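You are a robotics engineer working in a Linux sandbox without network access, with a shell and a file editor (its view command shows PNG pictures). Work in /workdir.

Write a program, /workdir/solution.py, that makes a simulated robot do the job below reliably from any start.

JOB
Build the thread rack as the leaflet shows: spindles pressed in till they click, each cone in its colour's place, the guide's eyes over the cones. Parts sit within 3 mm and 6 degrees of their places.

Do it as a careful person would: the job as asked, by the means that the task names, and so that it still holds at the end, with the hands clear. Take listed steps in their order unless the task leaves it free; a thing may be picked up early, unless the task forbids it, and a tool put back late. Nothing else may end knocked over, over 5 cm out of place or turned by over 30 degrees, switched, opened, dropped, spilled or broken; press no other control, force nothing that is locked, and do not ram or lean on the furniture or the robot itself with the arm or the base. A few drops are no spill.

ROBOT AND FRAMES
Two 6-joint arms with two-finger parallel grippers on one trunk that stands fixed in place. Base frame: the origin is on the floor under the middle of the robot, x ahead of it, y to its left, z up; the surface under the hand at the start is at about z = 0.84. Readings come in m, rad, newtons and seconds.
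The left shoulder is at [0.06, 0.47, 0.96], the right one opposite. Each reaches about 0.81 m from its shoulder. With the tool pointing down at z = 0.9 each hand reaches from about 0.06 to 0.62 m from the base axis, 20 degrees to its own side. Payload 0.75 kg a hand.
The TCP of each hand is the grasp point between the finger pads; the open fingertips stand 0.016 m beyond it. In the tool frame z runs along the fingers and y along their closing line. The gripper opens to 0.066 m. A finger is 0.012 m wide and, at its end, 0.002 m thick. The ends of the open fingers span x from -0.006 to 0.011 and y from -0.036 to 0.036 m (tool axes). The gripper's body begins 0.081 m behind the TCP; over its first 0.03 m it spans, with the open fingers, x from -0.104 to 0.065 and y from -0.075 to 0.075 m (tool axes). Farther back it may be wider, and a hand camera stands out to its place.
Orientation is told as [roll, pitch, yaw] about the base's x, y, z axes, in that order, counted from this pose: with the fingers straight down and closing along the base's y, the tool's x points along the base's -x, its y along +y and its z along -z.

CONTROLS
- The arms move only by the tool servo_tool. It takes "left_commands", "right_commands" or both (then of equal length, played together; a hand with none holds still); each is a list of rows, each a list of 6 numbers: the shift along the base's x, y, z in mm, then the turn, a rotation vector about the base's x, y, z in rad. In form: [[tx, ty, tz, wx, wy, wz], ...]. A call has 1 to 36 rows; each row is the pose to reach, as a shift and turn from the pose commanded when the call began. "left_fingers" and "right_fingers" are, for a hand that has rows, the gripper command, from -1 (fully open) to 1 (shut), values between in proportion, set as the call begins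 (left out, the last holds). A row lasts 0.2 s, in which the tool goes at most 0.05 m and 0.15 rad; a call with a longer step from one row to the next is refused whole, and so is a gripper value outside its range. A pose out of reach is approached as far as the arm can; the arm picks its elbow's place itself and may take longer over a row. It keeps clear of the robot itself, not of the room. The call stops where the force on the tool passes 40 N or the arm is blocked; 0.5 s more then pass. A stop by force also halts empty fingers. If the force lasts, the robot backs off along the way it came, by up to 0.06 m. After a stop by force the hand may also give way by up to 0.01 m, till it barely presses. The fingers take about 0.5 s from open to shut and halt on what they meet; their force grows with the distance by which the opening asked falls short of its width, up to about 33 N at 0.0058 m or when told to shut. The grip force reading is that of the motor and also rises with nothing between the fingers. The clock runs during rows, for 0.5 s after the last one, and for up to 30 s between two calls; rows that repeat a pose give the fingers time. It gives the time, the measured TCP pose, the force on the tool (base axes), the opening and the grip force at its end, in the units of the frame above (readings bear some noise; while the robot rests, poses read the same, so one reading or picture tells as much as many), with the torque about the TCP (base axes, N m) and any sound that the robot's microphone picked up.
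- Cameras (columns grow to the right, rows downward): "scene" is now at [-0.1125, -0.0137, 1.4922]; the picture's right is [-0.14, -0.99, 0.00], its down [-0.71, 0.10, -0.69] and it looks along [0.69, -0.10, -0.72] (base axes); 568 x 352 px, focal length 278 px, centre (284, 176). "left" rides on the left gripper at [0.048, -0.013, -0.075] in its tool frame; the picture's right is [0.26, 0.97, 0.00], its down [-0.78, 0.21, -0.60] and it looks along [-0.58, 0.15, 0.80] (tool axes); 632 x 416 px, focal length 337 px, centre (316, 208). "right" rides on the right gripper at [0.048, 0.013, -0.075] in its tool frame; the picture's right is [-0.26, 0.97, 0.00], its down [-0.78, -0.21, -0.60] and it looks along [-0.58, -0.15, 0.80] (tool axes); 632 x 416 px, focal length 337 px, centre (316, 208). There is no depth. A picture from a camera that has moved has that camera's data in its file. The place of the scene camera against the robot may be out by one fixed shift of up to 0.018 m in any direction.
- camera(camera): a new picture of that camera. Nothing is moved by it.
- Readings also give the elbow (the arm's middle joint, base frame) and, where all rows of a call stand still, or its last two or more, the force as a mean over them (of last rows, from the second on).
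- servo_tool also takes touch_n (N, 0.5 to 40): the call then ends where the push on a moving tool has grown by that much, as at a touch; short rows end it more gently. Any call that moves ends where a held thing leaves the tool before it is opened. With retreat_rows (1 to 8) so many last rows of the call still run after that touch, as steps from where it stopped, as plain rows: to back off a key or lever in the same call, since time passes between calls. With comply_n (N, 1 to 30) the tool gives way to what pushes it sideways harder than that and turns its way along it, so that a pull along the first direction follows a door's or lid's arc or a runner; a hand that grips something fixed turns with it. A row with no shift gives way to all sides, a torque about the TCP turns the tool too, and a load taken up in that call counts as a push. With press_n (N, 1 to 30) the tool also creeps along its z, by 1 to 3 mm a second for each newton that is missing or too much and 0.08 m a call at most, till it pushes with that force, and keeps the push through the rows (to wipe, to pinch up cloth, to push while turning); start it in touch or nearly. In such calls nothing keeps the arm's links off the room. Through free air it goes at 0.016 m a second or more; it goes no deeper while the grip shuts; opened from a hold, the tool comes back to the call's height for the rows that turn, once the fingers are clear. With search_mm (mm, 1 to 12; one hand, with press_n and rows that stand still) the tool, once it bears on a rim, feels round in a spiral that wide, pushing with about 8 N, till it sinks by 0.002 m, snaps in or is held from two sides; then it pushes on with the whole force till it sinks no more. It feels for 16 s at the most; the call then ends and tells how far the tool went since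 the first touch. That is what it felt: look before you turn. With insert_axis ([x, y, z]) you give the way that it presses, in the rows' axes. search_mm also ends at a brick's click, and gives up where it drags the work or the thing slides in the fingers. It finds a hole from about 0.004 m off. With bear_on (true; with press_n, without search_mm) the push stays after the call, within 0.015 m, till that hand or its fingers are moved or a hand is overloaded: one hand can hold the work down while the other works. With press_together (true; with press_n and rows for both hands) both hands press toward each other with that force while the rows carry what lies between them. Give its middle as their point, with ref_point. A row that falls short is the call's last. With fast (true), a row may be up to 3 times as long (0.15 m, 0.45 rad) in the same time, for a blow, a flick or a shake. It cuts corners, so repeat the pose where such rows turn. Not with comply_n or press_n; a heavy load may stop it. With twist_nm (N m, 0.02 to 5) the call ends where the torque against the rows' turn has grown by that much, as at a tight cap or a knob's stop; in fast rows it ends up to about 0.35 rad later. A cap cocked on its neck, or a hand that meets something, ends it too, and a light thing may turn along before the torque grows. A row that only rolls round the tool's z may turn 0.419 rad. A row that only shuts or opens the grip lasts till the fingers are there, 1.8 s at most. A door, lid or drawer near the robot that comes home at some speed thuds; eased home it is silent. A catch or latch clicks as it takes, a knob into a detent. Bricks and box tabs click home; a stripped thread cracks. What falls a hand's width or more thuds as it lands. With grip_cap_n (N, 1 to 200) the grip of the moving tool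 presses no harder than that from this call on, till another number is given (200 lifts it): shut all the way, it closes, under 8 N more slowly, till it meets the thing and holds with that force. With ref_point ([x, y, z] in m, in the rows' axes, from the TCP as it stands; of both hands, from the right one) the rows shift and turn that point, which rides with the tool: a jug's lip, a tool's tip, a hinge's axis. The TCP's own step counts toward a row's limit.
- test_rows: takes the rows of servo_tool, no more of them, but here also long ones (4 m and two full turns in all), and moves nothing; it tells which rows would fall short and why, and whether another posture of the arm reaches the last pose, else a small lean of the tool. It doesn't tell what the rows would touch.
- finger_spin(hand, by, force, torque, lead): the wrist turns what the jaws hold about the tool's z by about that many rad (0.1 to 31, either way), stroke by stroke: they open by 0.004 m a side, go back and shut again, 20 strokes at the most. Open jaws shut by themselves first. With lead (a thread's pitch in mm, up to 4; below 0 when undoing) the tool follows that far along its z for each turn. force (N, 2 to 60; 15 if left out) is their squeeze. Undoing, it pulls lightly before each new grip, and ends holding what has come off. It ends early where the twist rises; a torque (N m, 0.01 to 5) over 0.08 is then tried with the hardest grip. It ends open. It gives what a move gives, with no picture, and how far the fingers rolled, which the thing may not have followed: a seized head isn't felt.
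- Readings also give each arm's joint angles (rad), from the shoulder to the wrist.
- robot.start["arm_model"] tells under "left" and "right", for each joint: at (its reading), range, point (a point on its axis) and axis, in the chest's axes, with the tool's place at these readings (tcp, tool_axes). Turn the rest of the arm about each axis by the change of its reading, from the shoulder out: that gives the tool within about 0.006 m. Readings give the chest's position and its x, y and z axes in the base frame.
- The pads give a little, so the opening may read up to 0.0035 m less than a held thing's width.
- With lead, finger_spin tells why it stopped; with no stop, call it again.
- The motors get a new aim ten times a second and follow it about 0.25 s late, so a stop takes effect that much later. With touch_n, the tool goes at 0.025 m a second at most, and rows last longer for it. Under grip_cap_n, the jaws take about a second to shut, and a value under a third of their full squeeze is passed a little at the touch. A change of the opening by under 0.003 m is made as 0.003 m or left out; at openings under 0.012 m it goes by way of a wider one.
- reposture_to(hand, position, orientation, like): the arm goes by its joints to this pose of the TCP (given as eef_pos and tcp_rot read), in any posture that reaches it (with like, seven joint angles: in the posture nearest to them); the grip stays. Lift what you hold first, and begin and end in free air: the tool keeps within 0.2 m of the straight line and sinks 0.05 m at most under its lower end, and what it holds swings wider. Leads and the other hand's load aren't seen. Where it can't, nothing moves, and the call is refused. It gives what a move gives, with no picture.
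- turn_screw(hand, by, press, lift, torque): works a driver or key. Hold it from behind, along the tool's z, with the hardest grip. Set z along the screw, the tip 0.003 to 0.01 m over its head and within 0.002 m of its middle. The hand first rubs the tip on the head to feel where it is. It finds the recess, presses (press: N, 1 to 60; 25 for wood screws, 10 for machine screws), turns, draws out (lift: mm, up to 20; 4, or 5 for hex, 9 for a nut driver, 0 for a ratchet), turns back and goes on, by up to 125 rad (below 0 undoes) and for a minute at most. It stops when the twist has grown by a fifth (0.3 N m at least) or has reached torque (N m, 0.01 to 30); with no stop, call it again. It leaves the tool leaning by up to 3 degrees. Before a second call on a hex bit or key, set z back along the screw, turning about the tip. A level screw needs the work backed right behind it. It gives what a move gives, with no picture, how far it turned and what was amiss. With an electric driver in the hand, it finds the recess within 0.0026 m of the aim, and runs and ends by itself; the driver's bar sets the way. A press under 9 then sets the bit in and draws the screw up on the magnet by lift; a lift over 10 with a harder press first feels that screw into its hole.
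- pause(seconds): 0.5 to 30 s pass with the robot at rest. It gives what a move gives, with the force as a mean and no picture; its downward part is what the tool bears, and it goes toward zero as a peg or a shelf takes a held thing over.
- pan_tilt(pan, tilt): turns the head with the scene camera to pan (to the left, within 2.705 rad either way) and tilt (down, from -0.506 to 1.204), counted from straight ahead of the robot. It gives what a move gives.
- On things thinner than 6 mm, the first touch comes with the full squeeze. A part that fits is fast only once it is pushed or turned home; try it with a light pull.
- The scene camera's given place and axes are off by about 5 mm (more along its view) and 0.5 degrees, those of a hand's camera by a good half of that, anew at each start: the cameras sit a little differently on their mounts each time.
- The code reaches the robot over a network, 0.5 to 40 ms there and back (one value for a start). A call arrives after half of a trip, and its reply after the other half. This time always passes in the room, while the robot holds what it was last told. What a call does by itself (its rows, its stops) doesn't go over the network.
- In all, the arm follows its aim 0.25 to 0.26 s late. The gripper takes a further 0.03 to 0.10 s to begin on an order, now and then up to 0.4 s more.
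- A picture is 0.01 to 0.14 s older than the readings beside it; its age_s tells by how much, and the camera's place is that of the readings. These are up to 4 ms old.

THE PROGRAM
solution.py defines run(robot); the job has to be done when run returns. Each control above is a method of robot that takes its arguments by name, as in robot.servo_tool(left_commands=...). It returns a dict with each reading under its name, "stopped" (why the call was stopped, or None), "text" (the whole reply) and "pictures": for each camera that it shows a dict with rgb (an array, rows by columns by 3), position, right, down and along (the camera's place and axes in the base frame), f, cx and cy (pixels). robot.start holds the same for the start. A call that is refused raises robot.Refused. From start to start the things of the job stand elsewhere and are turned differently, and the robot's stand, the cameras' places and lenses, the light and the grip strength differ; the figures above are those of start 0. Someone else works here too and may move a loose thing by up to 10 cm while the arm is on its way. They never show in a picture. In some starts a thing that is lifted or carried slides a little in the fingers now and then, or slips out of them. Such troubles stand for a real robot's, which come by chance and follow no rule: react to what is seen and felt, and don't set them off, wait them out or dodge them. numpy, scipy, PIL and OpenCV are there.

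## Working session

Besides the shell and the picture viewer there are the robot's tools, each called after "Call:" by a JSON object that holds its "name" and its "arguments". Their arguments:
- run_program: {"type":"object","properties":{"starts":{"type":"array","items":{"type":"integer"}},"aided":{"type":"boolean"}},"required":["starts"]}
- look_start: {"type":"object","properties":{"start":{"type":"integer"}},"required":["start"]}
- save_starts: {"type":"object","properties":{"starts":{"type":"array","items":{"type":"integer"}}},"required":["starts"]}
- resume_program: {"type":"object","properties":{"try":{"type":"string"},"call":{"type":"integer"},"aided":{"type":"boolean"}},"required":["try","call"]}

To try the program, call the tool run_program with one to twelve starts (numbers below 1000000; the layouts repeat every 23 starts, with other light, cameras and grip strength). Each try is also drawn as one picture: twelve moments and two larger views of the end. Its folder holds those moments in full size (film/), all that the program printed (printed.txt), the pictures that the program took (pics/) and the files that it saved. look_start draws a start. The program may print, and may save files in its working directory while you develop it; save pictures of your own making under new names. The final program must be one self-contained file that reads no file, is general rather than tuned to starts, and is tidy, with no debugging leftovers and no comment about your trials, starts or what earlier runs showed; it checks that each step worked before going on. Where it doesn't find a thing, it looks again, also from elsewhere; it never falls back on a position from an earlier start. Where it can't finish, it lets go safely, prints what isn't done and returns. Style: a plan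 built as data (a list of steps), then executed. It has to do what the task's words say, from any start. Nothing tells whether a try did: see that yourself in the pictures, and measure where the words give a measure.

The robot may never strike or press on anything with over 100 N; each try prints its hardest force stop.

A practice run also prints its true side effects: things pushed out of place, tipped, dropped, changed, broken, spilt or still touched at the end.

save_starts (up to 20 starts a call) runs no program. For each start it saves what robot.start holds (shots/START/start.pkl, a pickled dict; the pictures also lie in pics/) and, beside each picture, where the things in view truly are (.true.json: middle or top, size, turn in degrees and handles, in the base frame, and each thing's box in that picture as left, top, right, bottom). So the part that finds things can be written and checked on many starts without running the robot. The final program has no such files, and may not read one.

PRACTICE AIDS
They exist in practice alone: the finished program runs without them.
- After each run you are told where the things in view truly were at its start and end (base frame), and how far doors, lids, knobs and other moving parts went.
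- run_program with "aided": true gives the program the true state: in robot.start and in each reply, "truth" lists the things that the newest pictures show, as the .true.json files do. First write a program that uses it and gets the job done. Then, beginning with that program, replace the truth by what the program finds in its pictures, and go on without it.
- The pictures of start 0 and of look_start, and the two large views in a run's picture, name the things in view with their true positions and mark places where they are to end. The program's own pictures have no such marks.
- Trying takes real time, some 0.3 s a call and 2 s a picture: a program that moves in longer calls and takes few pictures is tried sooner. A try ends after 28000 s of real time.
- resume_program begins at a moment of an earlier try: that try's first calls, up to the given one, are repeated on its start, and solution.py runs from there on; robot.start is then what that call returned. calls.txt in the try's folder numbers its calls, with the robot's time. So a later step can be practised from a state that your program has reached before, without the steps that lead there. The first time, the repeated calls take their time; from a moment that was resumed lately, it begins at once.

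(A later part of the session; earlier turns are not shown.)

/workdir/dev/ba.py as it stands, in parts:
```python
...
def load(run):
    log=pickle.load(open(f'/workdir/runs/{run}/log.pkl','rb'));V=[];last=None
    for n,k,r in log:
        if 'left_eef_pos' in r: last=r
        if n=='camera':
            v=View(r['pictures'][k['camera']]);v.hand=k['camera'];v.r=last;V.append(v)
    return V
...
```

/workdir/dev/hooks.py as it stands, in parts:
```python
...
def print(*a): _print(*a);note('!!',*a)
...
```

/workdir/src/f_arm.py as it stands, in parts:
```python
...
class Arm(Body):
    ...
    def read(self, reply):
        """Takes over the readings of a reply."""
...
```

```bash
cd /workdir; cat src/k_handler.py src/l_job.py
```

```text
# ---------------------------------------------------------------------------
# Picking things up and putting them in place
# ---------------------------------------------------------------------------
GRIPPED_DOUBT = doubts((2, 0.5, 2), (1.5, 3, 1.5))
CREEP_DOUBT = doubts((0.4, 0.1, 0.4), (0.2, 0.6, 0.2))
KNOCKED_DOUBT = doubts((1, 0.2, 1), (0.6, 2, 0.6))
NUDGED_DOUBT = doubts((1.5, 1.5, 0.2), (0.3, 0.3, 1))
SEATED_DOUBT = doubts((0.7, 0.7, 4), (1, 1, 1))
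EMPTY = 4 * MM
FEELING_ROUND = [np.zeros(3)] + [rot(Z, 2.4 * i)[:, X] * 0.55 * math.sqrt(i) for i in range(1, 10)]


class Handler(Planner):
    def grasp(self, thing, leg):
        """Closes the fingers on a thing, after two looks at it. Tells whether it was still where it had been."""
        arm, grip, planned, middle = leg.arm, leg.hold.grip, thing.pose, thing.middle
        hold, opening = inverse(planned) @ leg.source.best(leg.index)[1], grip.opening * MM
        ends = arm.reachable([backed(planned @ hold, STANDOFF), planned @ hold])
        self.failures[arm].append(ends[1])
        self.make_way(arm, ends, opening)
        self.travel(arm, ends[0], opening)
        arm.way_out = backed(planned @ hold, STANDOFF)
        if thing.parent is None:
            thing.loosen(NUDGED_DOUBT, pose(middle))
        for distance in (18 * MM, None):
            self.look(arm)
            swung = norm(gap(planned, thing.pose)[3:]) > 15 * DEG
            if not thing.known or norm(thing.middle - middle) > 12 * MM or swung:
                self.failures[arm].pop()
                self.back_out(arm)
                return False
            if distance:
                arm.slide(backed(thing.pose @ hold, distance))
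        if not arm.glide(thing.pose @ hold, 6 * MM):
            raise Trouble(f"the fingers did not get round the {thing.name}")
        arm.settle(thing.pose @ hold, np.array([2, 2, 1.3]) * MM)
        arm.grip = grip
        arm.set_fingers(0)
        if not -6 < arm.width / MM - grip.width < 3:
            thing.missing = thing.parent not in self.arms
            raise Trouble(f"the fingers did not close on the {thing.name}")
        miss = gap(np.eye(4), inverse(arm.pose) @ thing.pose @ hold) * [1, 0, 1, 0, 1, 0]
        thing.put(arm.pose @ small_move(miss) @ inverse(hold), GRIPPED_DOUBT, arm, arm.pose)
        arm.held, thing.mounted = thing, False
        self.failures[arm].pop()
        return True

    def pick(self, thing, leg):
        """Grips a thing and takes it up."""
        arm = leg.arm
        if self.grasp(thing, leg):
            arm.way_out = lifted(arm.tool(arm.planned), leg.source.rise)
            arm.glide(lifted(arm.way_out, -HOVER), 10 * MM)
            self.back_out(arm)
            self.check(arm, arm)

    def back_out(self, arm):
        """Returns from close work to free air."""
        goal, arm.way_out = arm.way_out, None
        if goal is not None:
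            arm.slide(goal)

    def let_go(self, arm, where, deviations, parent=None, about=None):
        """Opens the fingers on a thing that stays at this pose, and draws them away."""
        thing, arm.held = arm.held, None
        thing.put(where, deviations, parent, about)
        self.open_and_leave(arm)

    def open_and_leave(self, arm):
        arm.way_out = backed(arm.tool(arm.planned), STANDOFF)
        arm.set_fingers(arm.grip.opening * MM)
        self.back_out(arm)

    def watch(self, arm, points, poses):
        """Brings the other hand's camera to where it sees these points while the arm works at these poses.
        Returns that hand, or None, which leaves the watching to the head."""
        observer = arm.partner
        busy = [solid for q in arm.angles_for(poses) for solid in arm.solids(q, WIDEST)]
        q = self.vantage(observer, points, (0.17, 0.21, 0.26, 0.32, 0.4), 62 * DEG, self.obstacles() + busy)
        path = None if q is None else self.route(observer, q, WIDEST)
        if path is None:
            return None
        observer.follow(path, WIDEST)
        return observer

    def check(self, arm, *eyes):
        """Looks at the thing in a hand."""
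        thing = arm.held
        if arm.width < EMPTY:
            raise Trouble(f"the {thing.name} has slipped out of the fingers")
        thing.loosen(CREEP_DOUBT, arm.pose)
        for eye in eyes:
            view = self.look(eye)
            if eye and view.misses(thing, 0.65):
                self.refit_held(view, arm)

    def carrying(self, arm, where):
        """The tool's pose that brings the thing in the hand to this pose."""
        return where @ inverse(arm.held.pose) @ arm.pose

    def carry(self, arm, where, *later):
        """Takes the thing in a hand to a pose, with the other arm clear of it and of the later poses of the tool."""
        self.make_way(arm, arm.angles_for([self.carrying(arm, where), *later]), WIDEST)
        self.travel(arm, arm.reachable(self.carrying(arm, where)))

    def set_down(self, arm, where):
        self.carry(arm, lifted(where, HOVER), self.carrying(arm, where))
        self.check(arm, arm)
        arm.way_out = self.carrying(arm, lifted(where, HOVER))
        arm.glide(self.carrying(arm, lifted(where, -1 * MM)), 5 * MM)
        middle = arm.held.middle
        self.let_go(arm, *self.resting(arm.held.shape, where[:3, :3], middle), about=pose(middle))
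        self.look(arm)

    def hand_over(self, giver, where, seat):
        """Holds a thing out at this pose, where the other hand takes it."""
        thing = giver.held
        self.carry(giver, where)
        self.check(giver, giver)
        leg = self.takeover(thing, giver, giver.q, thing.pose, self.targets(thing, seat))
        if leg.cost == np.inf:
            self.failures[giver].append(giver.q)
            raise Trouble(f"the {thing.name} cannot be handed over")
        if self.grasp(thing, leg):
            giver.held = leg.arm.way_out = None
            self.open_and_leave(giver)
            self.check(leg.arm, leg.arm)

    def fetch(self, things, seat):
        """Gets one of these things into a hand that can mount it. Returns the arm, and the seat turned to suit it."""
        for _ in range(10):
            held = [thing for thing in things if thing.parent in self.arms]
            for needed in ([seat.host], things):
                if not any(thing.known for thing in needed):
                    self.search(needed)
                if not any(thing.known for thing in needed):
                    raise Trouble(f"the {needed[0].name} is nowhere to be seen")
            legs, thing = min(((self.plan_legs(thing, seat), thing) for thing in held or things if thing.known),
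                              key=lambda way: cost_of(way[0]))
            leg = legs[0]
            if cost_of(legs) == np.inf:
                self.clear_the_way(thing, seat)
            elif not held:
                self.pick(thing, leg)
            elif len(legs) == 1:
                return leg.arm, dataclasses.replace(seat, offset=inverse(seat.host.pose) @ leg.end)
            elif leg.target.rise:
                self.set_down(leg.arm, leg.end)
            else:
                self.hand_over(leg.arm, leg.end, seat)
        raise Trouble(f"the {things[0].name} could not be fetched")

    def clear_the_way(self, thing, seat):
        """Moves a loose part aside that keeps the hands from a thing."""
        near = sorted((other for other in self.located if other.kind.grips and not other.mounted and other is not thing),
                      key=lambda other: norm(other.middle - thing.middle) - other.shape.height)
        for other in near[:3]:
            if thing.parent not in self.arms and cost_of(self.plan_legs(thing, seat, other)) < np.inf:
                return self.put_aside(other, thing.middle)
        raise Trouble(f"no hand can take the {thing.name} to its place")

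    def put_aside(self, thing, shunned=None):
        """Sets a thing down in a free spot, from where it can be taken again."""
        for _ in range(3):
            sources, legs = self.sources(thing), []
            for spot in self.free_spots(thing, shunned):
                legs.append(self.leg_to(thing, sources, spot, HOVER, (False, True)))
                if sum(leg.cost < np.inf for leg in legs) == 4:
                    break
            if not legs or cheapest(legs).cost == np.inf:
                break
            leg = cheapest(legs)
            if leg.arm.held is thing:
                return self.set_down(leg.arm, leg.end)
            self.pick(thing, leg)
        raise Trouble(f"the {thing.name} cannot be put aside")

    def enter(self, arm, seat):
        """Lines the thing in a hand up over its seat and lets it in a little way. Returns the watching arm."""
        def tool(height, aside=0):
            return self.carrying(arm, moved(seat.pose, UP * (seat.depth + height) + aside))

        def confirm():
            change = gap(poses[0], tool(HOVER))
            if not seat.host.known or norm(change[:3]) > 15 * MM or norm(change[3:]) > 9 * DEG:
                raise Trouble(f"the {thing.name} or its place has moved")

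        thing, poses = arm.held, [tool(HOVER), tool(-seat.depth), backed(tool(-seat.depth), STANDOFF)]
        self.carry(arm, lifted(seat.pose, seat.depth + HOVER), *poses)
        mouth = lifted(seat.pose, seat.depth)[:3, 3]
        observer = self.watch(arm, mouth + np.outer([2, 10, 20, 35], UP) * MM, poses)
        self.check(arm, arm, observer)
        for aside in np.array(FEELING_ROUND) * seat.play:
            confirm()
            arm.way_out = tool(HOVER)
            arm.glide(tool(8 * MM, aside), 4.5 * MM)
            self.check(arm, observer)
            confirm()
            arm.glide(tool(2.5 * MM, aside), 2.5 * MM)
            arm.settle(tool(2.5 * MM, aside), np.array([0.7 * seat.play, 0.7 * seat.play, 5 * MM]))
            arm.heard = ""
            if arm.glide(tool(-8 * MM, aside), 2.7 * MM):
                thing.loosen(KNOCKED_DOUBT, arm.pose)
                self.check(arm, arm, observer)
                foot = apply(inverse(seat.pose), thing.pose[:3, 3])
                if foot[Z] < seat.depth - 2 * MM and norm(foot[:2]) < 2 * seat.play + 1.5 * MM:
                    return observer
            arm.glide(tool(14 * MM), 6 * MM)
            thing.loosen(KNOCKED_DOUBT, arm.pose)
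            self.check(arm, arm)
        raise Trouble(f"the {thing.name} does not go in")

    def press(self, arm, seat):
        """Pushes the thing in a hand down, harder and harder, till it snaps in or slides in the fingers."""
        tool = self.carrying(arm, seat.pose)
        for force in seat.forces:
            if arm.clicked or arm.pose[Z, 3] < tool[Z, 3] - 4 * MM:
                break
            arm.push(tool, seat.pose[:3, 3], force)
        if seat.forces:
            arm.push(tool, seat.pose[:3, 3], 4)

    def mount(self, things, seat):
        """Fetches one of these things and puts it in its seat. Returns the thing."""
        arm, turned_seat = self.fetch(things, seat)
        thing, observer = arm.held, self.enter(arm, turned_seat)
        arm.glide(self.carrying(arm, lifted(turned_seat.pose, 1 * MM)), 7 * MM)
        self.press(arm, turned_seat)
        thing.depth, thing.mounted = seat.depth, True
        self.let_go(arm, seat.pose, SEATED_DOUBT, seat.host)
        self.base.loosen(NUDGED_DOUBT / 2)
        views = [self.look(observer), self.look(arm)]
        thing.mounted = thing.missing = False
        if not any(view.sees(thing) for view in views):
            thing.missing = True
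            raise Trouble(f"the {thing.name} is not seen in its place")
        if not self.is_seated(thing, seat) or (seat.clicks and not arm.clicked):
            raise Trouble(f"the {thing.name} has not gone home")
        return thing

    @staticmethod
    def is_seated(thing, seat):
        return (thing.known and norm(thing.pose[:3, 3] - seat.pose[:3, 3]) < 3 * MM
                and lean(inverse(seat.pose) @ thing.pose) < 5 * DEG)

    def recover(self, seat):
        """Gets the hands into free air after a mishap, and notes what they have lost."""
        for arm in self.arms:
            if arm.held and arm.width < EMPTY:
                self.note_fall(arm, seat)
            if arm.way_out is not None and not arm.held and arm.grip and arm.width < (arm.grip.opening - 3) * MM:
                arm.set_fingers(arm.grip.opening * MM)
            self.back_out(arm)
            arm.reset_aim()

    def note_fall(self, arm, seat):
        """Takes a thing that has left a hand to be straight below, till it is seen."""
        thing, arm.held = arm.held, None
        if norm((thing.pose[:3, 3] - seat.pose[:3, 3])[:2]) < 6 * MM:
            thing.put(seat.pose, SEATED_DOUBT, seat.host)
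            thing.depth = seat.depth
        else:
            thing.put(*self.resting(thing.shape, rot(Z, heading(thing.pose[:3, X])), thing.middle))
        thing.missing = True
# ---------------------------------------------------------------------------
# The job
# ---------------------------------------------------------------------------
HEAD_TURNS = [(-0.1, 0.9), (-0.1, 0.8), (0.1, 1.0), (-0.3, 0.9), (0.3, 0.85)]
TRIES = 6
SURVEY_SPOTS = [((0, 250), 0.2), ((-50, 420), 0.1), ((30, 60), 0.5)]


@dataclasses.dataclass(frozen=True)
class Step:
    part: str
    place: str


PLAN = ([Step("spindle", place) for place in ("right", "middle", "left")]
        + [Step("pad", place) for place in ("right", "middle", "left")]
        + [Step("holder", place) for place in ("left", "middle", "right")]
        + [Step("red cone", "left"), Step("yellow cone", "middle"), Step("blue cone", "right"),
           Step("mast", "socket"), Step("guide", "socket")])


def at(x, y, z=0):
    return pose(np.array([x, y, z]) * MM)


class Job(Handler):
    def __init__(self, robot):
        super().__init__(robot)
        self.base = self.add("base", BASE_KIND)
        self.cones = {colour: self.add(colour + " cone", kind) for colour, kind in CONE_KINDS.items()}
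        self.pads, self.holders, self.spindles = ([self.add(name, kind) for _ in HOLE_PLACES] for name, kind in (
            ("pad", PAD_KIND), ("holder", HOLDER_KIND), ("spindle", SPINDLE_KIND)))
        self.guide, self.mast = self.add("guide", GUIDE_KIND), self.add("mast", MAST_KIND)
        self.done = {}
        self.stands = [self.add("stand", Kind(shape)) for shape in (STAND, STAND, STAND, MAST_BLOCK)]

    def map_table(self, view):
        for stand, part, place in zip(self.stands, self.spindles + [self.mast], STAND_PLACES + [MAST_BLOCK_PLACE]):
            stand.put(self.board.pose @ at(*place), doubts(0.1, 0.1), self.board)
            part.put(stand.pose, doubts(0.2, 0.5), stand)
            part.depth = stand.shape.height
        self.study(view, self.located, [self.board])
        self.furniture[1:] = [(TABLE_TOP, self.board.pose), (LEAFLET, self.board.pose @ at(315, -17, -11))]
        self.seek(view)

    def survey(self):
        for arm in self.arms:
            arm.reset_aim()
            arm.follow(joint_path(arm, [arm.q, arm.q + [0, -0.25, 0, 0, 0, 0]]))
            self.park(arm)
        for pan, tilt in HEAD_TURNS:
            self.turn_head(pan, tilt)
            view = self.snapshot(None)
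            if self.find_board(view):
                break
        else:
            raise Trouble("the kit's board is not in sight")
        self.map_table(view)
        for arm in self.arms:
            for (x, y), steepness in SURVEY_SPOTS:
                self.inspect(arm, apply(self.board.pose, np.array([x, y * arm.side, 20]) * MM), steepness)

    def seat(self, step):
        if step.part == "spindle":
            return Seat(self.base, at(*HOLE_PLACES[step.place], 3), 15 * MM, 1 * MM, tuple(range(8, 37, 3)), True)
        if step.part == "mast":
            return Seat(self.base, at(*SOCKET_PLACE, 18), 26 * MM, 1.2 * MM, (6, 10))
        if step.part == "guide":
            return Seat(self.mast, at(0, 0, 180.5), 19.5 * MM, 1.5 * MM, (6, 10))
        height = 15 if step.part == "pad" else 24
        return Seat(self.done[Step("spindle", step.place)], at(0, 0, height), (90 - height) * MM,
                    (3 if "cone" in step.part else 1.5) * MM)

    def carry_out(self, step):
        """Mounts one part, trying anew after a mishap."""
        seat = self.seat(step)
        things = [thing for thing in self.things if thing.name == step.part and not thing.mounted]
        self.failures = {arm: [] for arm in self.arms}
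        self.board.loosen(NUDGED_DOUBT / 4)
        self.look()
        for tries_left in range(TRIES)[::-1]:
            try:
                fallen_home = [] if seat.clicks else [thing for thing in things if self.is_seated(thing, seat)]
                self.done[step] = fallen_home[0] if fallen_home else self.mount(things, seat)
                self.done[step].mounted = True
                return
            except Trouble as trouble:
                print(f"{step.part}, {step.place}: {trouble}")
                self.recover(seat)
                if not tries_left:
                    raise
                self.look()

    def finish(self):
        """Sets down what the hands still hold, and takes them away from the work."""
        for arm in self.arms:
            with contextlib.suppress(Trouble, self.robot.Refused):
                if arm.held:
                    self.put_aside(arm.held)
        for arm in self.arms * 2:
            with contextlib.suppress(Trouble, self.robot.Refused):
                self.park(arm)


def run(robot):
    job = Job(robot)
    try:
        job.survey()
        for step in PLAN:
            job.carry_out(step)
    except (Trouble, robot.Refused) as trouble:
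        print(f"Giving up: {trouble}")
    job.finish()
    undone = [f"{step.part} ({step.place})" for step in PLAN if step not in job.done]
    print("Not done: " + ", ".join(undone) if undone else "The thread rack is built.")
```

```bash
cd /workdir; cat dev/hooks.py dev/case.py dev/v6.py dev/x8.py dev/x5.py dev/state.py; cat dev/t1.py; cat ov.py; ls runs | tr '\n' ' '
```

```text
# ---- dev hooks ----
import pickle,time,traceback,os,base64,zlib
np.set_printoptions(precision=1,suppress=True,linewidth=220)
DETAIL=[];SAVE=True;OUT='.'
def note(*a): DETAIL.append(' '.join(map(str,a)))
class Log:
    def __init__(s,robot):
        s.truth={};s.robot=robot;s.start=robot.start;s.Refused=robot.Refused;s.log=[];s.add('start',{},robot.start)
    def add(s,n,k,r):
        if 'left_eef_pos' in r: s.last=r
        if r.get('truth'): s.truth={'now':r['truth']}
        r=dict(r)
        if SAVE: r['pictures']={c:{**p,'rgb':cv2.imencode('.png',p['rgb'])[1]} for c,p in (r.get('pictures') or {}).items()}
        s.log.append((n,k,r))
    def __getattr__(s,n):
        def f(**k):
            r=getattr(s.robot,n)(**k);s.add(n,k,r)
            extra=[l for l in r['text'].split('\n') if l and (not l.startswith(('left','right','chest','head','t:','truth','force stops so far','Force stops so far')) or 'of reach' in l)] if n!='camera' else []
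            extra=[l for l in extra if not l.startswith('Played') or len(l)>60]
            extra=[l for l in extra if not l.startswith('stops so far')]
            if extra and n not in('reposture_to','pan_tilt'): note('   #%d'%(len(s.log)-1),n,{a:b for a,b in k.items() if 'commands' not in a},' | '.join(extra)[:400])
            return r
        return f
def terr(job,t):
    e=truth_error(t,getattr(job.robot,'truth',{}).get('now',[]))
    return '' if e is None or norm(e[0])>60 else str(e[0].round().astype(int)).replace('  ',' ').replace('[ ','[')
_look=Lookout.look;LOOKS={}
def look(self,arm=None,*a,**k):
    t0=time.time();st=dump_state(self);st['c']=st['c'].astype(np.float32);LOOKS[len(self.robot.log)]=(arm and arm.name,st)
    v=_look(self,arm,*a,**k);n=len(self.robot.log)-1
    note('#%d look %s %.1fs'%(n,arm.name if arm else 'head',time.time()-t0),' '.join('%s%d/%d%s'%(t.name[:3],100*v.sights[t][0],v.sights[t][1],terr(self,t) if ERRS else '') for t in self.things+self.fingers if v.sights.get(t,(0,0))[1]>=12 and t.name!='stand'),
         'LOST:' if any(not t.known for t in self.things) else '',*[t.name for t in self.things if not t.known])
    cv2.imwrite(OUT+'/o%04d.jpg'%n,overlay(self,v),[1,88])
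    return v
Lookout.look=look
ERRS=True
STATES={}
def mark(job,label):
    n=len(job.robot.log)-1;STATES[n]=(label,dump_state(job));note('== call',n,'t=%.0f'%job.robot.last['t'],label)
def dev_run(robot,body):
    L=Log(robot);t0=time.time()
    try: body(L)
    except Exception: print(traceback.format_exc()[-1500:])
    finally:
        print('calls',len(L.log),'pics',sum(n=='camera' for n,_,_ in L.log),'t',L.last['t'],'real %.0f'%(time.time()-t0))
        open(OUT+'/detail.txt','w').write('\n'.join(DETAIL)+'\n')
        if SAVE: pickle.dump(L.log,open('log.pkl','wb'));pickle.dump(STATES,open('states.pkl','wb'));pickle.dump(LOOKS,open('looks.pkl','wb'))
_step=Arm.step
def step(self,goal):
    m=_step(self,goal);note('      step %s z %.1f miss'%(self.name[0],goal[2,3]*1000),m*1000,'F',self.force,'w %.1f'%(self.width*1000));return m
Arm.step=step
def rel(job,t,seat):
    g=gap(seat,t.pose);return 'rel %s tilt %s sd %s'%(g[:3]*1000,swing(seat[:3,2],t.pose[:3,2])/DEG,np.sqrt(np.diag(t.doubt(t.pose[:3,3],job.base)))*1000)
def truths(job,name):
    return [(x['centre'],x['tilt'],x['foot_top_z']) for x in job.robot.truth.get('now',[]) if x['name']==name]

def show(l):
    h=l.hold
    return '%s%d/%d(%.1f)'%(l.arm.name[0].upper(),math.acos(-h.pose[2,2])/DEG+.5,h.grip.spot[2],l.cost)+('*' if h.pose[2,0]<-.01 else '')
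def spy(cls,name,text=lambda self,r,*a:'',marked=False):
    f=getattr(cls,name)
    def g(self,*a,**k):
        t0=time.time();r=f(self,*a,**k);note('  >',name,'#%d'%(len(self.robot.log)-1),'%.1fs'%(time.time()-t0),text(self,r,*a))
        if marked: mark(self,name)
        return r
    setattr(cls,name,g)
spy(Planner,'plan_legs',lambda s,r,t,*a:t.name+' '+'+'.join(map(show,r)))
spy(Handler,'grasp',lambda s,r,t,l:'%s %s w %.1f F %.0f'%(r,t.name,l.arm.width*1000,l.arm.squeeze))
spy(Handler,'watch',lambda s,r,*a:str(r and r.name))
spy(Handler,'enter',lambda s,r,a,seat:rel(s,a.held,seat.pose))
for _n in('set_down','hand_over','clear_the_way','recover'): spy(Handler,_n)
spy(Lookout,'search');spy(Lookout,'refit_held',lambda s,r,v,a:'%.2f'%v.sights[a.held][0])
spy(Arm,'push',lambda s,r,t,p,F:'%s %s F %s %s'%(F,gap(t,s.pose)[:3]*1000,s.force,s.heard))
_print=print
def print(*a): _print(*a);note('!!',*a)
_carry_out=Job.carry_out
def carry_out(self,step):
    if step in self.done: return
    _carry_out(self,step);mark(self,'%s %s %s'%(step.part,step.place,gap(self.seat(step).pose,self.done[step].pose)[:3]*1000))
Job.carry_out=carry_out
_survey=Job.survey
def survey(self):
    if RESUME: return load_state(self,RESUME[1])
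    _survey(self);mark(self,'surveyed')
Job.survey=survey
real_run=run
exec(open('/workdir/dev/lib.py').read());exec(open('/workdir/dev/state.py').read())
class Stub:
    class Refused(Exception): pass
    def camera(s,camera): return s.reply
def dec(r):
    r=dict(r);r['pictures']={c:{**p,'rgb':cv2.imdecode(p['rgb'],1)} for c,p in r['pictures'].items()};return r
class Run:
    def __init__(s,name):
        s.d=glob.glob('/workdir/runs/'+name)[0];s.name=s.d.split('/')[-1]
        s.log=pickle.load(open(s.d+'/log.pkl','rb'));s.looks=pickle.load(open(s.d+'/looks.pkl','rb')) if os.path.exists(s.d+'/looks.pkl') else {}
        s.marks=pickle.load(open(s.d+'/states.pkl','rb'))
    def job(s,n,st=None):
        r=Stub();r.start=s.log[0][2];j=Job(r);name=None
        if st is None: name,st=s.looks[n];r.reply=dec(s.log[n][2])
        load_state(j,{**st,'c':st['c'].astype(float)});j.truth=s.log[n][2].get('truth') or []
        return j,{a.name:a for a in j.arms}.get(name)
def line(j,v,least=12):
    def terr(t):
        e=truth_error(t,j.truth) if isinstance(t,Thing) else None
        return '' if e is None else '[far]' if norm(e[0])>60 else str(e[0].round().astype(int)).replace('  ',' ').replace('[ ','[')
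    return ' '.join('%s%d/%d%s'%(t.name[:3],100*v.sights[t][0],v.sights[t][1],terr(t)) for t in j.things+j.fingers if v.sights.get(t,(0,0))[1]>=least and t.name!='stand')+' '+' '.join('-'+t.name[:3] for t in j.things if not t.known)
exec(open('/workdir/dev/case.py').read())
R=Run(sys.argv[1]);ns=list(map(int,sys.argv[2].split(',')));ims=[]
for n in ns:
    j,arm=R.job(n)
    for t in j.things:
        if t.missing: t.offset=None
    lost=[t for t in j.things if not t.known];t0=time.time()
    v=j.look(arm);ims.append(overlay(j,v))
    def d(t):
        e=truth_error(t,j.truth);return '%s%d/%d%s t%.0f'%(t.name[:3],v.sights[t][0]*100,v.sights[t][1],'?' if e is None else (t.middle*1000).round().astype(int) if norm(e[0])>12 else 'ok%.0f'%norm(e[0]),lean(t.pose)/DEG)
    print(n,'%.0fs'%(time.time()-t0),' | '.join(d(t) for t in lost if t.known),'  LOST',*[t.name[:3] for t in lost if not t.known])
sheet(ims,'/tmp/m.png',3,.45)
def body(robot):
    j=Job(robot);load_state(j,RESUME[1])
    def drop(t,spot,lean_=(0,.15,0)):
        try:
            where=pose(apply(j.board.pose,np.array(spot)*MM),turn(lean_))
            leg=j.leg_to(t,j.sources(t),where,0,(False,True))
            if leg.cost==np.inf: return print(t.name,'no leg')
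            j.pick(t,leg);arm=leg.arm
            j.carry(arm,j.leg_to(t,j.sources(t),where,0,(False,True)).end)
            arm.set_fingers(WIDEST);robot.pause(seconds=2);j.note_fall(arm,j.seat(PLAN[0]));j.park(arm);j.park(arm.partner)
            print(t.name,t.middle*1000)
        except Trouble as e: print(t.name,e);j.recover(j.seat(PLAN[0]))
    drop(j.spindles[0],(-100,130,40),(.1,.1,0))
    drop(j.spindles[1],(-90,430,50))
    drop(j.spindles[2],(60,50,50),(.12,0,0))
    drop(j.mast,(-100,230,50),(-.1,.05,0))
    drop(min(j.holders,key=lambda t:t.middle[0]-9*(t.middle[0]<.33)*-1),(0,-170,90),(.2,0,0))
    drop(min((t for t in j.pads if t.known),key=lambda t:t.middle[0]),(30,60,110),(.1,0,0))
    mark(j,'dropped')
    j.look()
    for x,y in SWEEP:
        spot=apply(j.board.pose,np.array([x,y,20])*MM)
        for arm in sorted(j.arms,key=lambda a:norm(spot-a.shoulder)):
            if j.inspect(arm,spot,.3): break
body=real_run
def dump_state(job):
    bodies=[job.head]+job.things+job.fingers+[a.camera for a in job.arms];allb=bodies+job.arms
    ix=lambda b:None if b is None else allb.index(b)
    return dict(v=job.belief.value.copy(),c=job.belief.cov.copy(),b=[(b.offset,ix(b.parent),(b.missing,getattr(b,'depth',0),getattr(b,'mounted',0))) for b in bodies],
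      a=[(a.q,a.aim,a.planned,ix(a.held),a.width) for a in job.arms],g=[a.held.kind.grips.index(a.grip) if a.held else None for a in job.arms],m=[(k.part,k.place,ix(t)) for k,t in job.done.items()],f=[p for _,p in job.furniture])
def load_state(job,s):
    bodies=[job.head]+job.things+job.fingers+[a.camera for a in job.arms];allb=bodies+job.arms
    ob=lambda i:None if i is None else allb[i]
    job.belief.value,job.belief.cov=s['v'].copy(),s['c'].copy()
    for b,(o,p,c) in zip(bodies,s['b']): b.offset,b.parent=o,ob(p);b.missing,b.depth,b.mounted=c
    for a,(q,aim,e,h,w) in zip(job.arms,s['a']): a.q,a.aim,a.planned,a.held,a.width=q,aim,e,ob(h),w
    job.done={Step(a,b):ob(i) for a,b,i in s.get('m',[])}
    for a,g in zip(job.arms,s.get('g',[])): a.grip=None if g is None else a.held.kind.grips[g]
    job.furniture[1:]=list(zip([TABLE_TOP,LEAFLET],s['f'][-2:]))
exec(open('lib.py').read())
class R: pass
ims=[]
for s in map(int,sys.argv[1:]):
    r=R();r.start=st=pickle.load(open(f'../shots/{s}/start.pkl','rb'));r.camera=lambda camera:st
    truth=json.load(open(glob.glob(f'../shots/{s}/pics/*scene.true.json')[0]))['things']
    j=Job(r);t0=time.time();v=j.snapshot(None)
    tg=j.try_guess;log=[]
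    def spy(view,thing,*a):
        o=tg(view,thing,*a);log.append('%s:%.2f'%(thing.name[:3],o[0]));return o
    j.try_guess=spy
    try: j.map_table(v)
    except Trouble as e: print(s,e);continue
    print(s,'%.1fs'%(time.time()-t0),' '.join(log) if os.environ.get('V') else '',end='')
    print('   ',' '.join('%s%s'%(t.name[:3],'?' if t.offset is None else truth_error(t,truth)[0].round().astype(int)) for t in j.things if t.name not in('stand','board','spindle') and (t.offset is None or truth_error(t,truth))))
    ims.append(overlay(j,v,3))
sheet(ims,'../v/a.png',2,.55)
#!/usr/bin/env python3
"""ov.py run... : one line per plan step"""
import sys,re,glob
for d in [d for a in sys.argv[1:] for d in sorted(glob.glob(f'/workdir/runs/{a}*'))]:
    print('##',d.split('/')[-1]);cur=[];last=0;pushes=[];n=0
    for l in open(d+'/detail.txt'):
        l=l.strip()
        if l.startswith('> plan_legs'): plan=l.split()[-1]
        elif l.startswith('> grasp'): w=l.split();cur.append(re.sub(r'\(.*?\)','',plan).split('+')[0]+('' if w[4]=='True' else '?moved'))
        elif l.startswith('> watch') and 'None' in l: cur.append('noWatch')
        elif l.startswith('> push'): pushes.append(l.split()[4]+('s' if 'snap' in l else ''))
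        elif l.startswith('> refit'): cur.append('rf'+l.split()[-1][1:])
        elif l.startswith('> enter'): pass
        elif l.startswith('> '): cur.append(l.split()[1][:6])
        elif l.startswith('!!'): cur.append('['+l.split(':',1)[-1].strip()[:70]+']')
        elif l.startswith('#') and ' look ' not in l:
            if 'snap' not in l: cur.append('{'+l[:5]+l.split('}',1)[-1][:90]+'}')
        elif ' look ' in l: n+=1
        elif l.startswith('== call'):
            w=l.split();c=int(w[2]);print(' %4d %s +%d/%d'%(c,' '.join(w[4:6]),c-last,n),*cur,*[p for p in pushes if 's' in p][:1]);cur=[];last=c;pushes=[];n=0
    if cur: print('  end',' '.join(cur)[:700])
003_start4 004_start0 005_start0 006_start0 007_start0 008_start0 009_start0 010_start0 011_start0 012_start0 013_start0 014_start0 015_start0 016_start0 017_start0 018_start0 019_start0 020_start0 021_start1 021_start10 021_start3 021_start4 022_start1 023_start0 024_start0 025_start27 025_start29 025_start33 026_start29 027_start25 027_start28 027_start30 027_start31 027_start32 027_start34 027_start35 027_start36 027_start40 027_start42 027_start43 027_start52 028_start29 029_start29 
```

```bash
cd /workdir; ./ov.py 027_start52 | tail -5 | cut -c1-900; grep -n -v "step [lr]" runs/027_start52/detail.txt | grep -A28 "left the tool" | cut -c1-260 | head -60
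```

```text
  111 spindle middle +44/11 L45/72 rf.72 noWatch 17s
  161 spindle left +50/11 L45/36 rf.65 watch rf.72 17s
  211 pad right +50/11 L0/5 rf.59 watch rf.74
  350 pad middle +139/33 L30/5 rf.69 rf.62 set_do L0/5 rf.56 watch rf.78 rf.75 {#277  stopped in row 1 (right hand): the held thing left the tool; the commanded pose is now th} [the right arm was stopped: stopped in row 1 (right hand): the held thi] recove watch rf.26 rf.19 [the pad or its place has moved] recove watch rf.29 rf.16 [the pad or its place has moved] recove {#296  stopped in row 4 (right hand): the held thing left the tool; the commanded pose is now th} [the right arm was stopped: stopped in row 4 (right hand): the held thi] recove L35/5* rf.60 rf.63 set_do L45/5 rf.68 watch [the pad or its place has moved] recove
  end watch rf.68 [the pad or its place has moved] recove watch rf.64 [the pad or its place has moved] recove watch rf.66 rf.76 [the pad or its place has moved] recove watch rf.68 [the pad or its place has moved] recove watch rf.58 [the pad or its place has moved] recove watch rf.66 [the pad or its place has moved] recove [the pad or its place has moved] rf.64 set_do [pad (left), holder (left), holder (middle), holder (right), red cone (] [!! calls 411 pics 104 t 721.6 real 1385]
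250:   #277 servo_tool {} stopped in row 1 (right hand): the held thing left the tool; the commanded pose is now the measured one
251:!! pad, middle: the right arm was stopped: stopped in row 1 (right hand): the held thing left the tool; the commanded pose is now the measured one
252:  > recover #280 11.0s 
253:#281 look head 4.7s boa91/98 bas76/81[13 -2 -10] yel72/24[0 0 1] blu91/31[0 -1 1] pad56/27[7  0 -14] pad90/22[0 -1 0] hol92/40[0 -1 0] hol92/40[0 -1 0] spi86/19[14 -1 -13] gui83/137[0 -1 0] mas70/19[0 -1 0] 
254:  > plan_legs #281 0.0s pad R40/5(0.6)
255:  > watch #283 27.3s left
256:#284 look right 3.9s boa99/16 bas23/218[18 -1 -10] pad15/66[13  0 -14] pad25/53 spi30/109[9  0 -14] spi30/24[13  0 -13] spi18/101[16 -1 -13] gui64/35[0 -1 0] fin47/76 fin90/77 LOST: base pad spindle spindle spindle
257:  > refit_held #284 0.3s 0.26
258:#285 look left 15.7s boa54/31 bas25/428[16 -2 -10] red94/53[0 -1 0] blu90/25[0 -1 1] pad21/43[13  0 -15] pad19/89[10 -2 59] hol96/16[-1 -1 0] hol90/99[0 -1 0] hol96/16[-1 -1 0] spi37/60[8  1 -14] spi25/40[11  0 -13] spi16/89[15  0 -13] gui74/204[-1 -1 0] f
259:  > refit_held #285 0.3s 0.19
260:!! pad, middle: the pad or its place has moved
261:  > recover #287 18.3s 
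262:#288 look head 1.4s boa91/113 bas64/75[18 -2 -8] blu87/17[0 -1 1] pad67/35[14  0 -11] pad93/36[-1 0 0] hol93/40[0 -1 0] hol93/40[-1 -1 0] spi41/15[10 -1 -11] spi96/15[18 -1 -10] gui87/133[-1 -1 0] mas78/85[0 0 0] 
263:  > plan_legs #288 0.0s pad R40/5(0.6)
264:  > watch #290 4.8s left
265:#291 look right 3.1s boa98/15 bas18/212[15 -4 -8] pad14/68[12 -2 -12] pad28/53 spi23/109[8 -3 -11] spi29/30[11 -2 -10] spi12/105[15 -2 -10] gui70/34[-1 -1 0] fin47/76 fin89/77 LOST: base pad spindle spindle spindle
266:  > refit_held #291 0.3s 0.29
267:#292 look left 13.5s boa67/33 bas22/432[15 -4 -8] red94/55[0 -1 0] blu89/27[-1 -1 1] pad21/48[12 -2 -12] pad15/90 hol94/24[-1 -1 0] hol87/102[0 -1 0] hol94/24[-1 -1 0] spi33/68[8 -2 -12] spi23/37[11 -2 -11] spi12/86[15 -2 -11] gui73/195[-1 -1 0] fin96/77 f
268:  > refit_held #292 0.2s 0.16
269:!! pad, middle: the pad or its place has moved
270:  > recover #294 15.8s 
271:#295 look head 1.2s boa92/122 bas73/76[5 -2 -7] blu88/18[-1 -1 1] pad74/33[-1 0 -9] pad93/36[-1 0 0] hol90/40[-1 -1 0] hol90/40[-1 -1 0] spi59/13[-4 0 -9] spi84/15[8 -1 -8] gui89/133[-1 -1 0] mas78/85[0 0 0] 
272:  > plan_legs #295 0.0s pad R40/5(0.6)
273:   #296 servo_tool {} stopped in row 4 (right hand): the held thing left the tool; the commanded pose is now the measured one
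274:!! pad, middle: the right arm was stopped: stopped in row 4 (right hand): the held thing left the tool; the commanded pose is now the measured one
275:  > recover #298 1.0s 
276:#299 look head 1.0s boa92/125 bas64/90[10 -2 0] blu88/24[-1 -1 1] pad69/46[4 -2 0] pad94/36[-1 0 0] hol93/40[-1 -1 0] hol93/40[-1 -1 0] spi81/12[5 -1 0] spi69/25[16 -2 2] gui85/137[-1 -1 0] mas78/83[0 0 0] LOST: pad
277:  > plan_legs #299 2.8s pad L35/5(4.6)*+L45/5(4.0)
278:#302 look left 1.5s pad74/138[-1 0 0] fin98/77 fin94/74 LOST: pad
279:#304 look left 1.3s pad71/134[-1 0 0] fin98/77 fin91/74 LOST: pad
287:  > grasp #312 25.6s True pad w 52.6 F 33
290:#316 look left 1.9s pad60/119[0 -1 -2] fin98/70 fin90/72 LOST: pad
291:  > refit_held #316 0.2s 0.60
292:  > plan_legs #316 2.8s pad L35/5(0.5)*+L45/5(4.2)
293:#319 look left 1.4s boa9/27 pad62/118[0 0 -2] fin93/71 fin90/73 LOST: pad
294:  > refit_held #319 0.4s 0.63
299:#326 look left 1.0s boa81/34 pad63/138[-1 0 0] fin91/77 fin91/74 LOST: pad
300:  > set_down #326 32.9s 
301:  > plan_legs #326 0.4s pad L45/5(4.2)
302:#330 look left 1.6s boa78/31 pad77/139[-1 0 0] fin88/77 fin95/74 LOST: pad
303:#332 look left 1.3s boa77/22 pad69/134[-1 -1 0] fin86/77 fin95/74 LOST: pad
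307:  > grasp #336 21.3s True pad w 52.6 F 32
310:#340 look left 1.2s boa81/29 pad54/108[0 -1 -1] fin88/65 fin92/67 LOST: pad
311:  > refit_held #340 0.3s 0.68
312:  > plan_legs #340 0.0s pad L43/5(4.1)
313:  > watch #345 20.6s right
314:#346 look left 13.2s boa98/20 bas18/199[8 -2 0] red91/59[0 -1 0] pad66/19[0 -1 1] pad50/24[8 -1 1] pad68/94[1 -2 -3] hol97/114[-1 -1 0] hol95/40[-1 -1 0] hol97/115[-1 -1 0] spi32/71[1 0 1] gui50/227[-1 -1 0] fin95/66 fin92/69 LOST: base pad pad spindle spi
315:#347 look right 12.1s boa98/51 bas33/447[7 -2 1] pad60/140[-1 -1 1] pad27/129[7 -1 2] pad78/92[-1 -2 0] spi33/117[0 -1 0] spi37/107[7 -1 1] spi19/42[14 -2 2] gui78/250[-1 -1 0] mas97/95[0 0 -1] fin10/37 fin52/59 fin94/74 fin86/77 LOST: base pad pad spindle
316:!! pad, middle: the pad or its place has moved
317:  > recover #349 5.2s 
318:#350 look head 1.9s boa92/93 bas63/98[7 -2 1] red93/27[-1 -1 0] yel79/98[-1 0 1] blu82/96[-1 -1 1] pad92/48[-1 -1 1] pad52/42[7 -1 2] hol92/40[-1 -1 0] hol86/35[-1 -1 0] hol92/40[-1 -1 0] spi71/30[0 -1 0] spi69/22[7 -1 1] gui87/137[-1 -1 0] mas80/51[0 0 -1
319:== call 350 t=600 pad middle [ 0.7 -0.2  0.4]
320:#351 look head 2.3s boa92/94 bas63/87[7 -2 1] red94/27[-1 -1 0] yel80/99[-1 0 1] blu84/96[-1 -1 1] pad93/43[-1 -1 0] pad51/37[7 -1 2] hol90/40[-1 -1 0] hol86/35[-1 -1 0] hol90/40[-1 -1 0] spi82/22[0 -1 0] spi89/13[7 -1 1] gui87/137[-1 -1 0] mas76/51[0 -1 -
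```

```bash
cd /workdir; cat > /tmp/a.py <<'E'
import pickle,glob,re,collections
import numpy as np
c=collections.Counter()
for d in sorted(glob.glob('runs/027_start3[246]')):
    log=pickle.load(open(d+'/log.pkl','rb'))
    for n,k,r in log:
        if r.get('heard'): c[(n,str(r['heard'])[:40])]+=1
print(c)
# lag at pick
for d in sorted(glob.glob('runs/027*')):
    L=open(d+'/detail.txt').read().split('\n');out=[]
    for i,l in enumerate(L):
        if '> grasp' in l and 'True' in l:
            nm=l.split()[5][:3];w=[]
            for m in L[i+1:i+8]:
                if not m.strip().startswith('step'): break
                v=[float(x) for x in re.findall(r'-?\d+\.\d*',m)]
                w.append((v[3],v[6]))
            if w:
                lag=max(a for a,b in w);F=min(b for a,b in w)
                if lag>4 or F<-7: out.append('%s %.0f/%.0f'%(nm,lag,F))
    print(d[-2:],*out,sep=' | ')
E
python3 /tmp/a.py
```

```text
Counter({('servo_tool', 'snap'): 9})
25 | spi 7/-11
28
30
31
32
34
35 | spi 8/-12
36
40
42
43
52
```

```bash
cd /workdir; export OMP_NUM_THREADS=1 OPENBLAS_NUM_THREADS=1; cat dev/v2.py; python3 dev/v2.py 52:299 52:346 52:347 52:350 2>&1 | cut -c1-420
```

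```text
exec(open('/workdir/dev/case.py').read())
# v2.py run:n,n ... or run:all  -- study only; prints looks in which the second attempt won
USED=[]
_ld=Observation.least_doubt
def ld(self,fit,jolts):
    c=_ld(self,fit,jolts);d=np.diag(c-self.cov);USED[:]=[b.name[:3] for b in self.bodies+[self.view.arm] if b and d[b.part].sum()>0];return c
Observation.least_doubt=ld
_at=Observation.attempt
def at_(self,*a,**k):
    f=_at(self,*a,**k);FITS.append(f);return f
Observation.attempt=at_
for a in sys.argv[1:]:
    k,ns=a.split(':');R=Run('*'+k if '_' in k else '027_start'+k);T=[]
    for n in (sorted(R.looks) if ns=='all' else map(int,ns.split(','))):
        if n>=len(R.log): continue
        j,arm=R.job(n);v=j.snapshot(arm);USED[:]=[];FITS=[];t0=time.time();before=v.camera.pose
        j.study(v,j.placed+(j.fingers if arm else []));T.append(time.time()-t0)
        won=len(FITS)==3 and FITS[2].gain_over(FITS[0])>8
        if won or ns!='all':
            g=gap(before,v.camera.pose)
            print(k,n,v.camera.name[0],len(FITS),'gain %.0f'%FITS[-1].gain_over(FITS[0]),USED,'cam %.1f'%(norm(g[:3])*1e3),' '.join('%s%d>%d'%(b.name[:3],FITS[0].sights[b][0]*100,s*100) for b,(s,c) in v.sights.items() if c>=25 and abs(s-FITS[0].sights[b][0])>.06))
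    print(k,'mean %.2fs'%np.mean(T))
52 299 s 3 gain 42 ['bas'] cam 0.0 bas64>92 pad69>90 spi69>92
52 mean 1.58s
52 346 l 3 gain 156 ['bas'] cam 0.9 bas18>96 pad50>87 spi32>80
52 mean 1.84s
52 347 r 3 gain 307 ['bas', 'pad'] cam 1.8 bas33>87 pad60>88 pad27>82 spi33>71 spi37>74 spi19>68 fin52>71
52 mean 2.99s
52 350 s 3 gain 40 ['bas'] cam 0.1 bas63>85 pad52>87 spi71>79 spi69>82
52 mean 1.60s
```

```bash
cd /workdir; cat > /tmp/a.py <<'E'
import pickle,glob,re,collections
import numpy as np
for d in sorted(glob.glob('runs/027_start*')):
    log=pickle.load(open(d+'/log.pkl','rb'))
    for i,(n,k,r) in enumerate(log):
        if r.get('stopped') and 'left the tool' in r['stopped']:
            side='left' if 'left_commands' in k else 'right'
            print(d[-2:],i,r['stopped'][:40],len(k[side+'_commands']),np.round(log[i-1][2].get(side+'_eef_pos',[0]),3),np.round(r[side+'_eef_pos'],3),r.get('heard'))
    last={}
    for n,k,r in log:
        for t in r.get('truth') or []:
            if t['name']=='spindle' and t['centre'][2]>.897 and t['centre'][2]<.901: last[round(t['centre'][1],1)]=t
    print(d[-2:],[(t['tilt'],t['centre'][2]) for t in last.values()][:4])
E
python3 /tmp/a.py; ./ov.py 027_start36 | grep -i cone | cut -c1-300; grep -c . runs/027_start36/printed.txt; ls runs/027_start36 | grep -v jpg
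```

```text
25 104 stopped in row 10 (right hand): the held 16 [ 0.56  -0.239  0.91 ] [ 0.565 -0.24   0.932] None
25 [(0, 0.899)]
28 [(0, 0.899), (0, 0.899), (0, 0.899)]
30 [(0, 0.899), (0, 0.899)]
31 [(0, 0.899), (0, 0.899)]
32 [(0, 0.899), (0, 0.899), (0, 0.899)]
34 [(0, 0.899), (0, 0.899)]
35 [(0, 0.899), (0, 0.899), (0, 0.899), (0, 0.899)]
36 593 stopped in row 8 (right hand): the held  22 [0] [ 0.389 -0.37   0.993] None
36 [(0, 0.899), (0, 0.899)]
40 [(0, 0.899), (0, 0.899)]
42 [(0, 0.899), (0, 0.899), (0, 0.899)]
43 [(0, 0.899), (0, 0.899)]
52 277 stopped in row 1 (right hand): the held  1 [ 0.494 -0.099  0.943] [ 0.494 -0.099  0.942] None
52 296 stopped in row 4 (right hand): the held  4 [0] [ 0.477 -0.097  0.982] None
52 [(0, 0.899), (0, 0.899), (0, 0.899)]
  530 red cone +49/11 R50/62 watch
  579 yellow cone +49/11 R50/62 watch
  640 blue cone +61/15 R50/62 {#593  stopped in row 8 (right hand): the held thing left the tool; the commanded pose is now th} [the right arm was stopped: stopped in row 8 (right hand): the held thi] recove R50/62 watch
3
calls.txt
detail.txt
film
film.png
log.pkl
looks.pkl
pics
printed.txt
solution.py
states.pkl
```

```bash
cd /workdir; cat > /tmp/a.py <<'E'
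import pickle,glob,re,collections
import numpy as np
log=pickle.load(open('runs/027_start36/log.pkl','rb'))
for i in range(585,603):
    n,k,r=log[i]
    print(i,n,np.round(r.get('right_eef_pos',[0]),3),r.get('right_gripper_width'),r.get('t'),[(t['centre'],t['tilt']) for t in r.get('truth') or [] if 'blue' in t['name']], r.get('heard'))
E
python3 /tmp/a.py; grep -h "refit_held" runs/027*/detail.txt | wc -l; cat runs/027_start36/printed.txt; tail -3 runs/027_start36/calls.txt
```

```text
585 servo_tool [ 0.33  -0.41   0.923] 0.0659 1000.2 [] None
586 servo_tool [ 0.328 -0.407  0.919] 0.0659 1000.9 [] None
587 servo_tool [ 0.326 -0.403  0.914] 0.0659 1001.7 [] None
588 servo_tool [ 0.325 -0.402  0.914] 0.0443 1003.2 [] None
589 servo_tool [ 0.325 -0.402  0.92 ] 0.0443 1004.0 [] None
590 servo_tool [ 0.326 -0.403  0.925] 0.0443 1004.7 [] None
591 servo_tool [ 0.324 -0.402  0.945] 0.0443 1005.9 [] None
592 camera [0] None None [] None
593 servo_tool [ 0.389 -0.37   0.993] 0.0 1008.8 [] None
594 reposture_to [ 0.389 -0.37   0.993] 0.0 1009.5 [] None
595 reposture_to [ 0.389 -0.37   0.993] 0.0 1010.3 [] None
596 camera [0] None None [] None
597 servo_tool [ 0.37 -0.42  0.95] 0.0659 1013.7 [] None
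598 camera [0] None None [] None
599 servo_tool [ 0.351 -0.396  0.928] 0.0659 1015.5 [] None
600 camera [0] None None [] None
601 servo_tool [ 0.35  -0.394  0.925] 0.0659 1016.6 [] None
602 servo_tool [ 0.347 -0.391  0.921] 0.0659 1017.4 [] None
157
blue cone, right: the right arm was stopped: stopped in row 8 (right hand): the held thing left the tool; the commanded pose is now the measured one
The thread rack is built.
calls 752 pics 173 t 1229.7 real 2103
749 1222.6 s servo_tool
750 1225.0 s servo_tool
751 1229.7 s servo_tool
```

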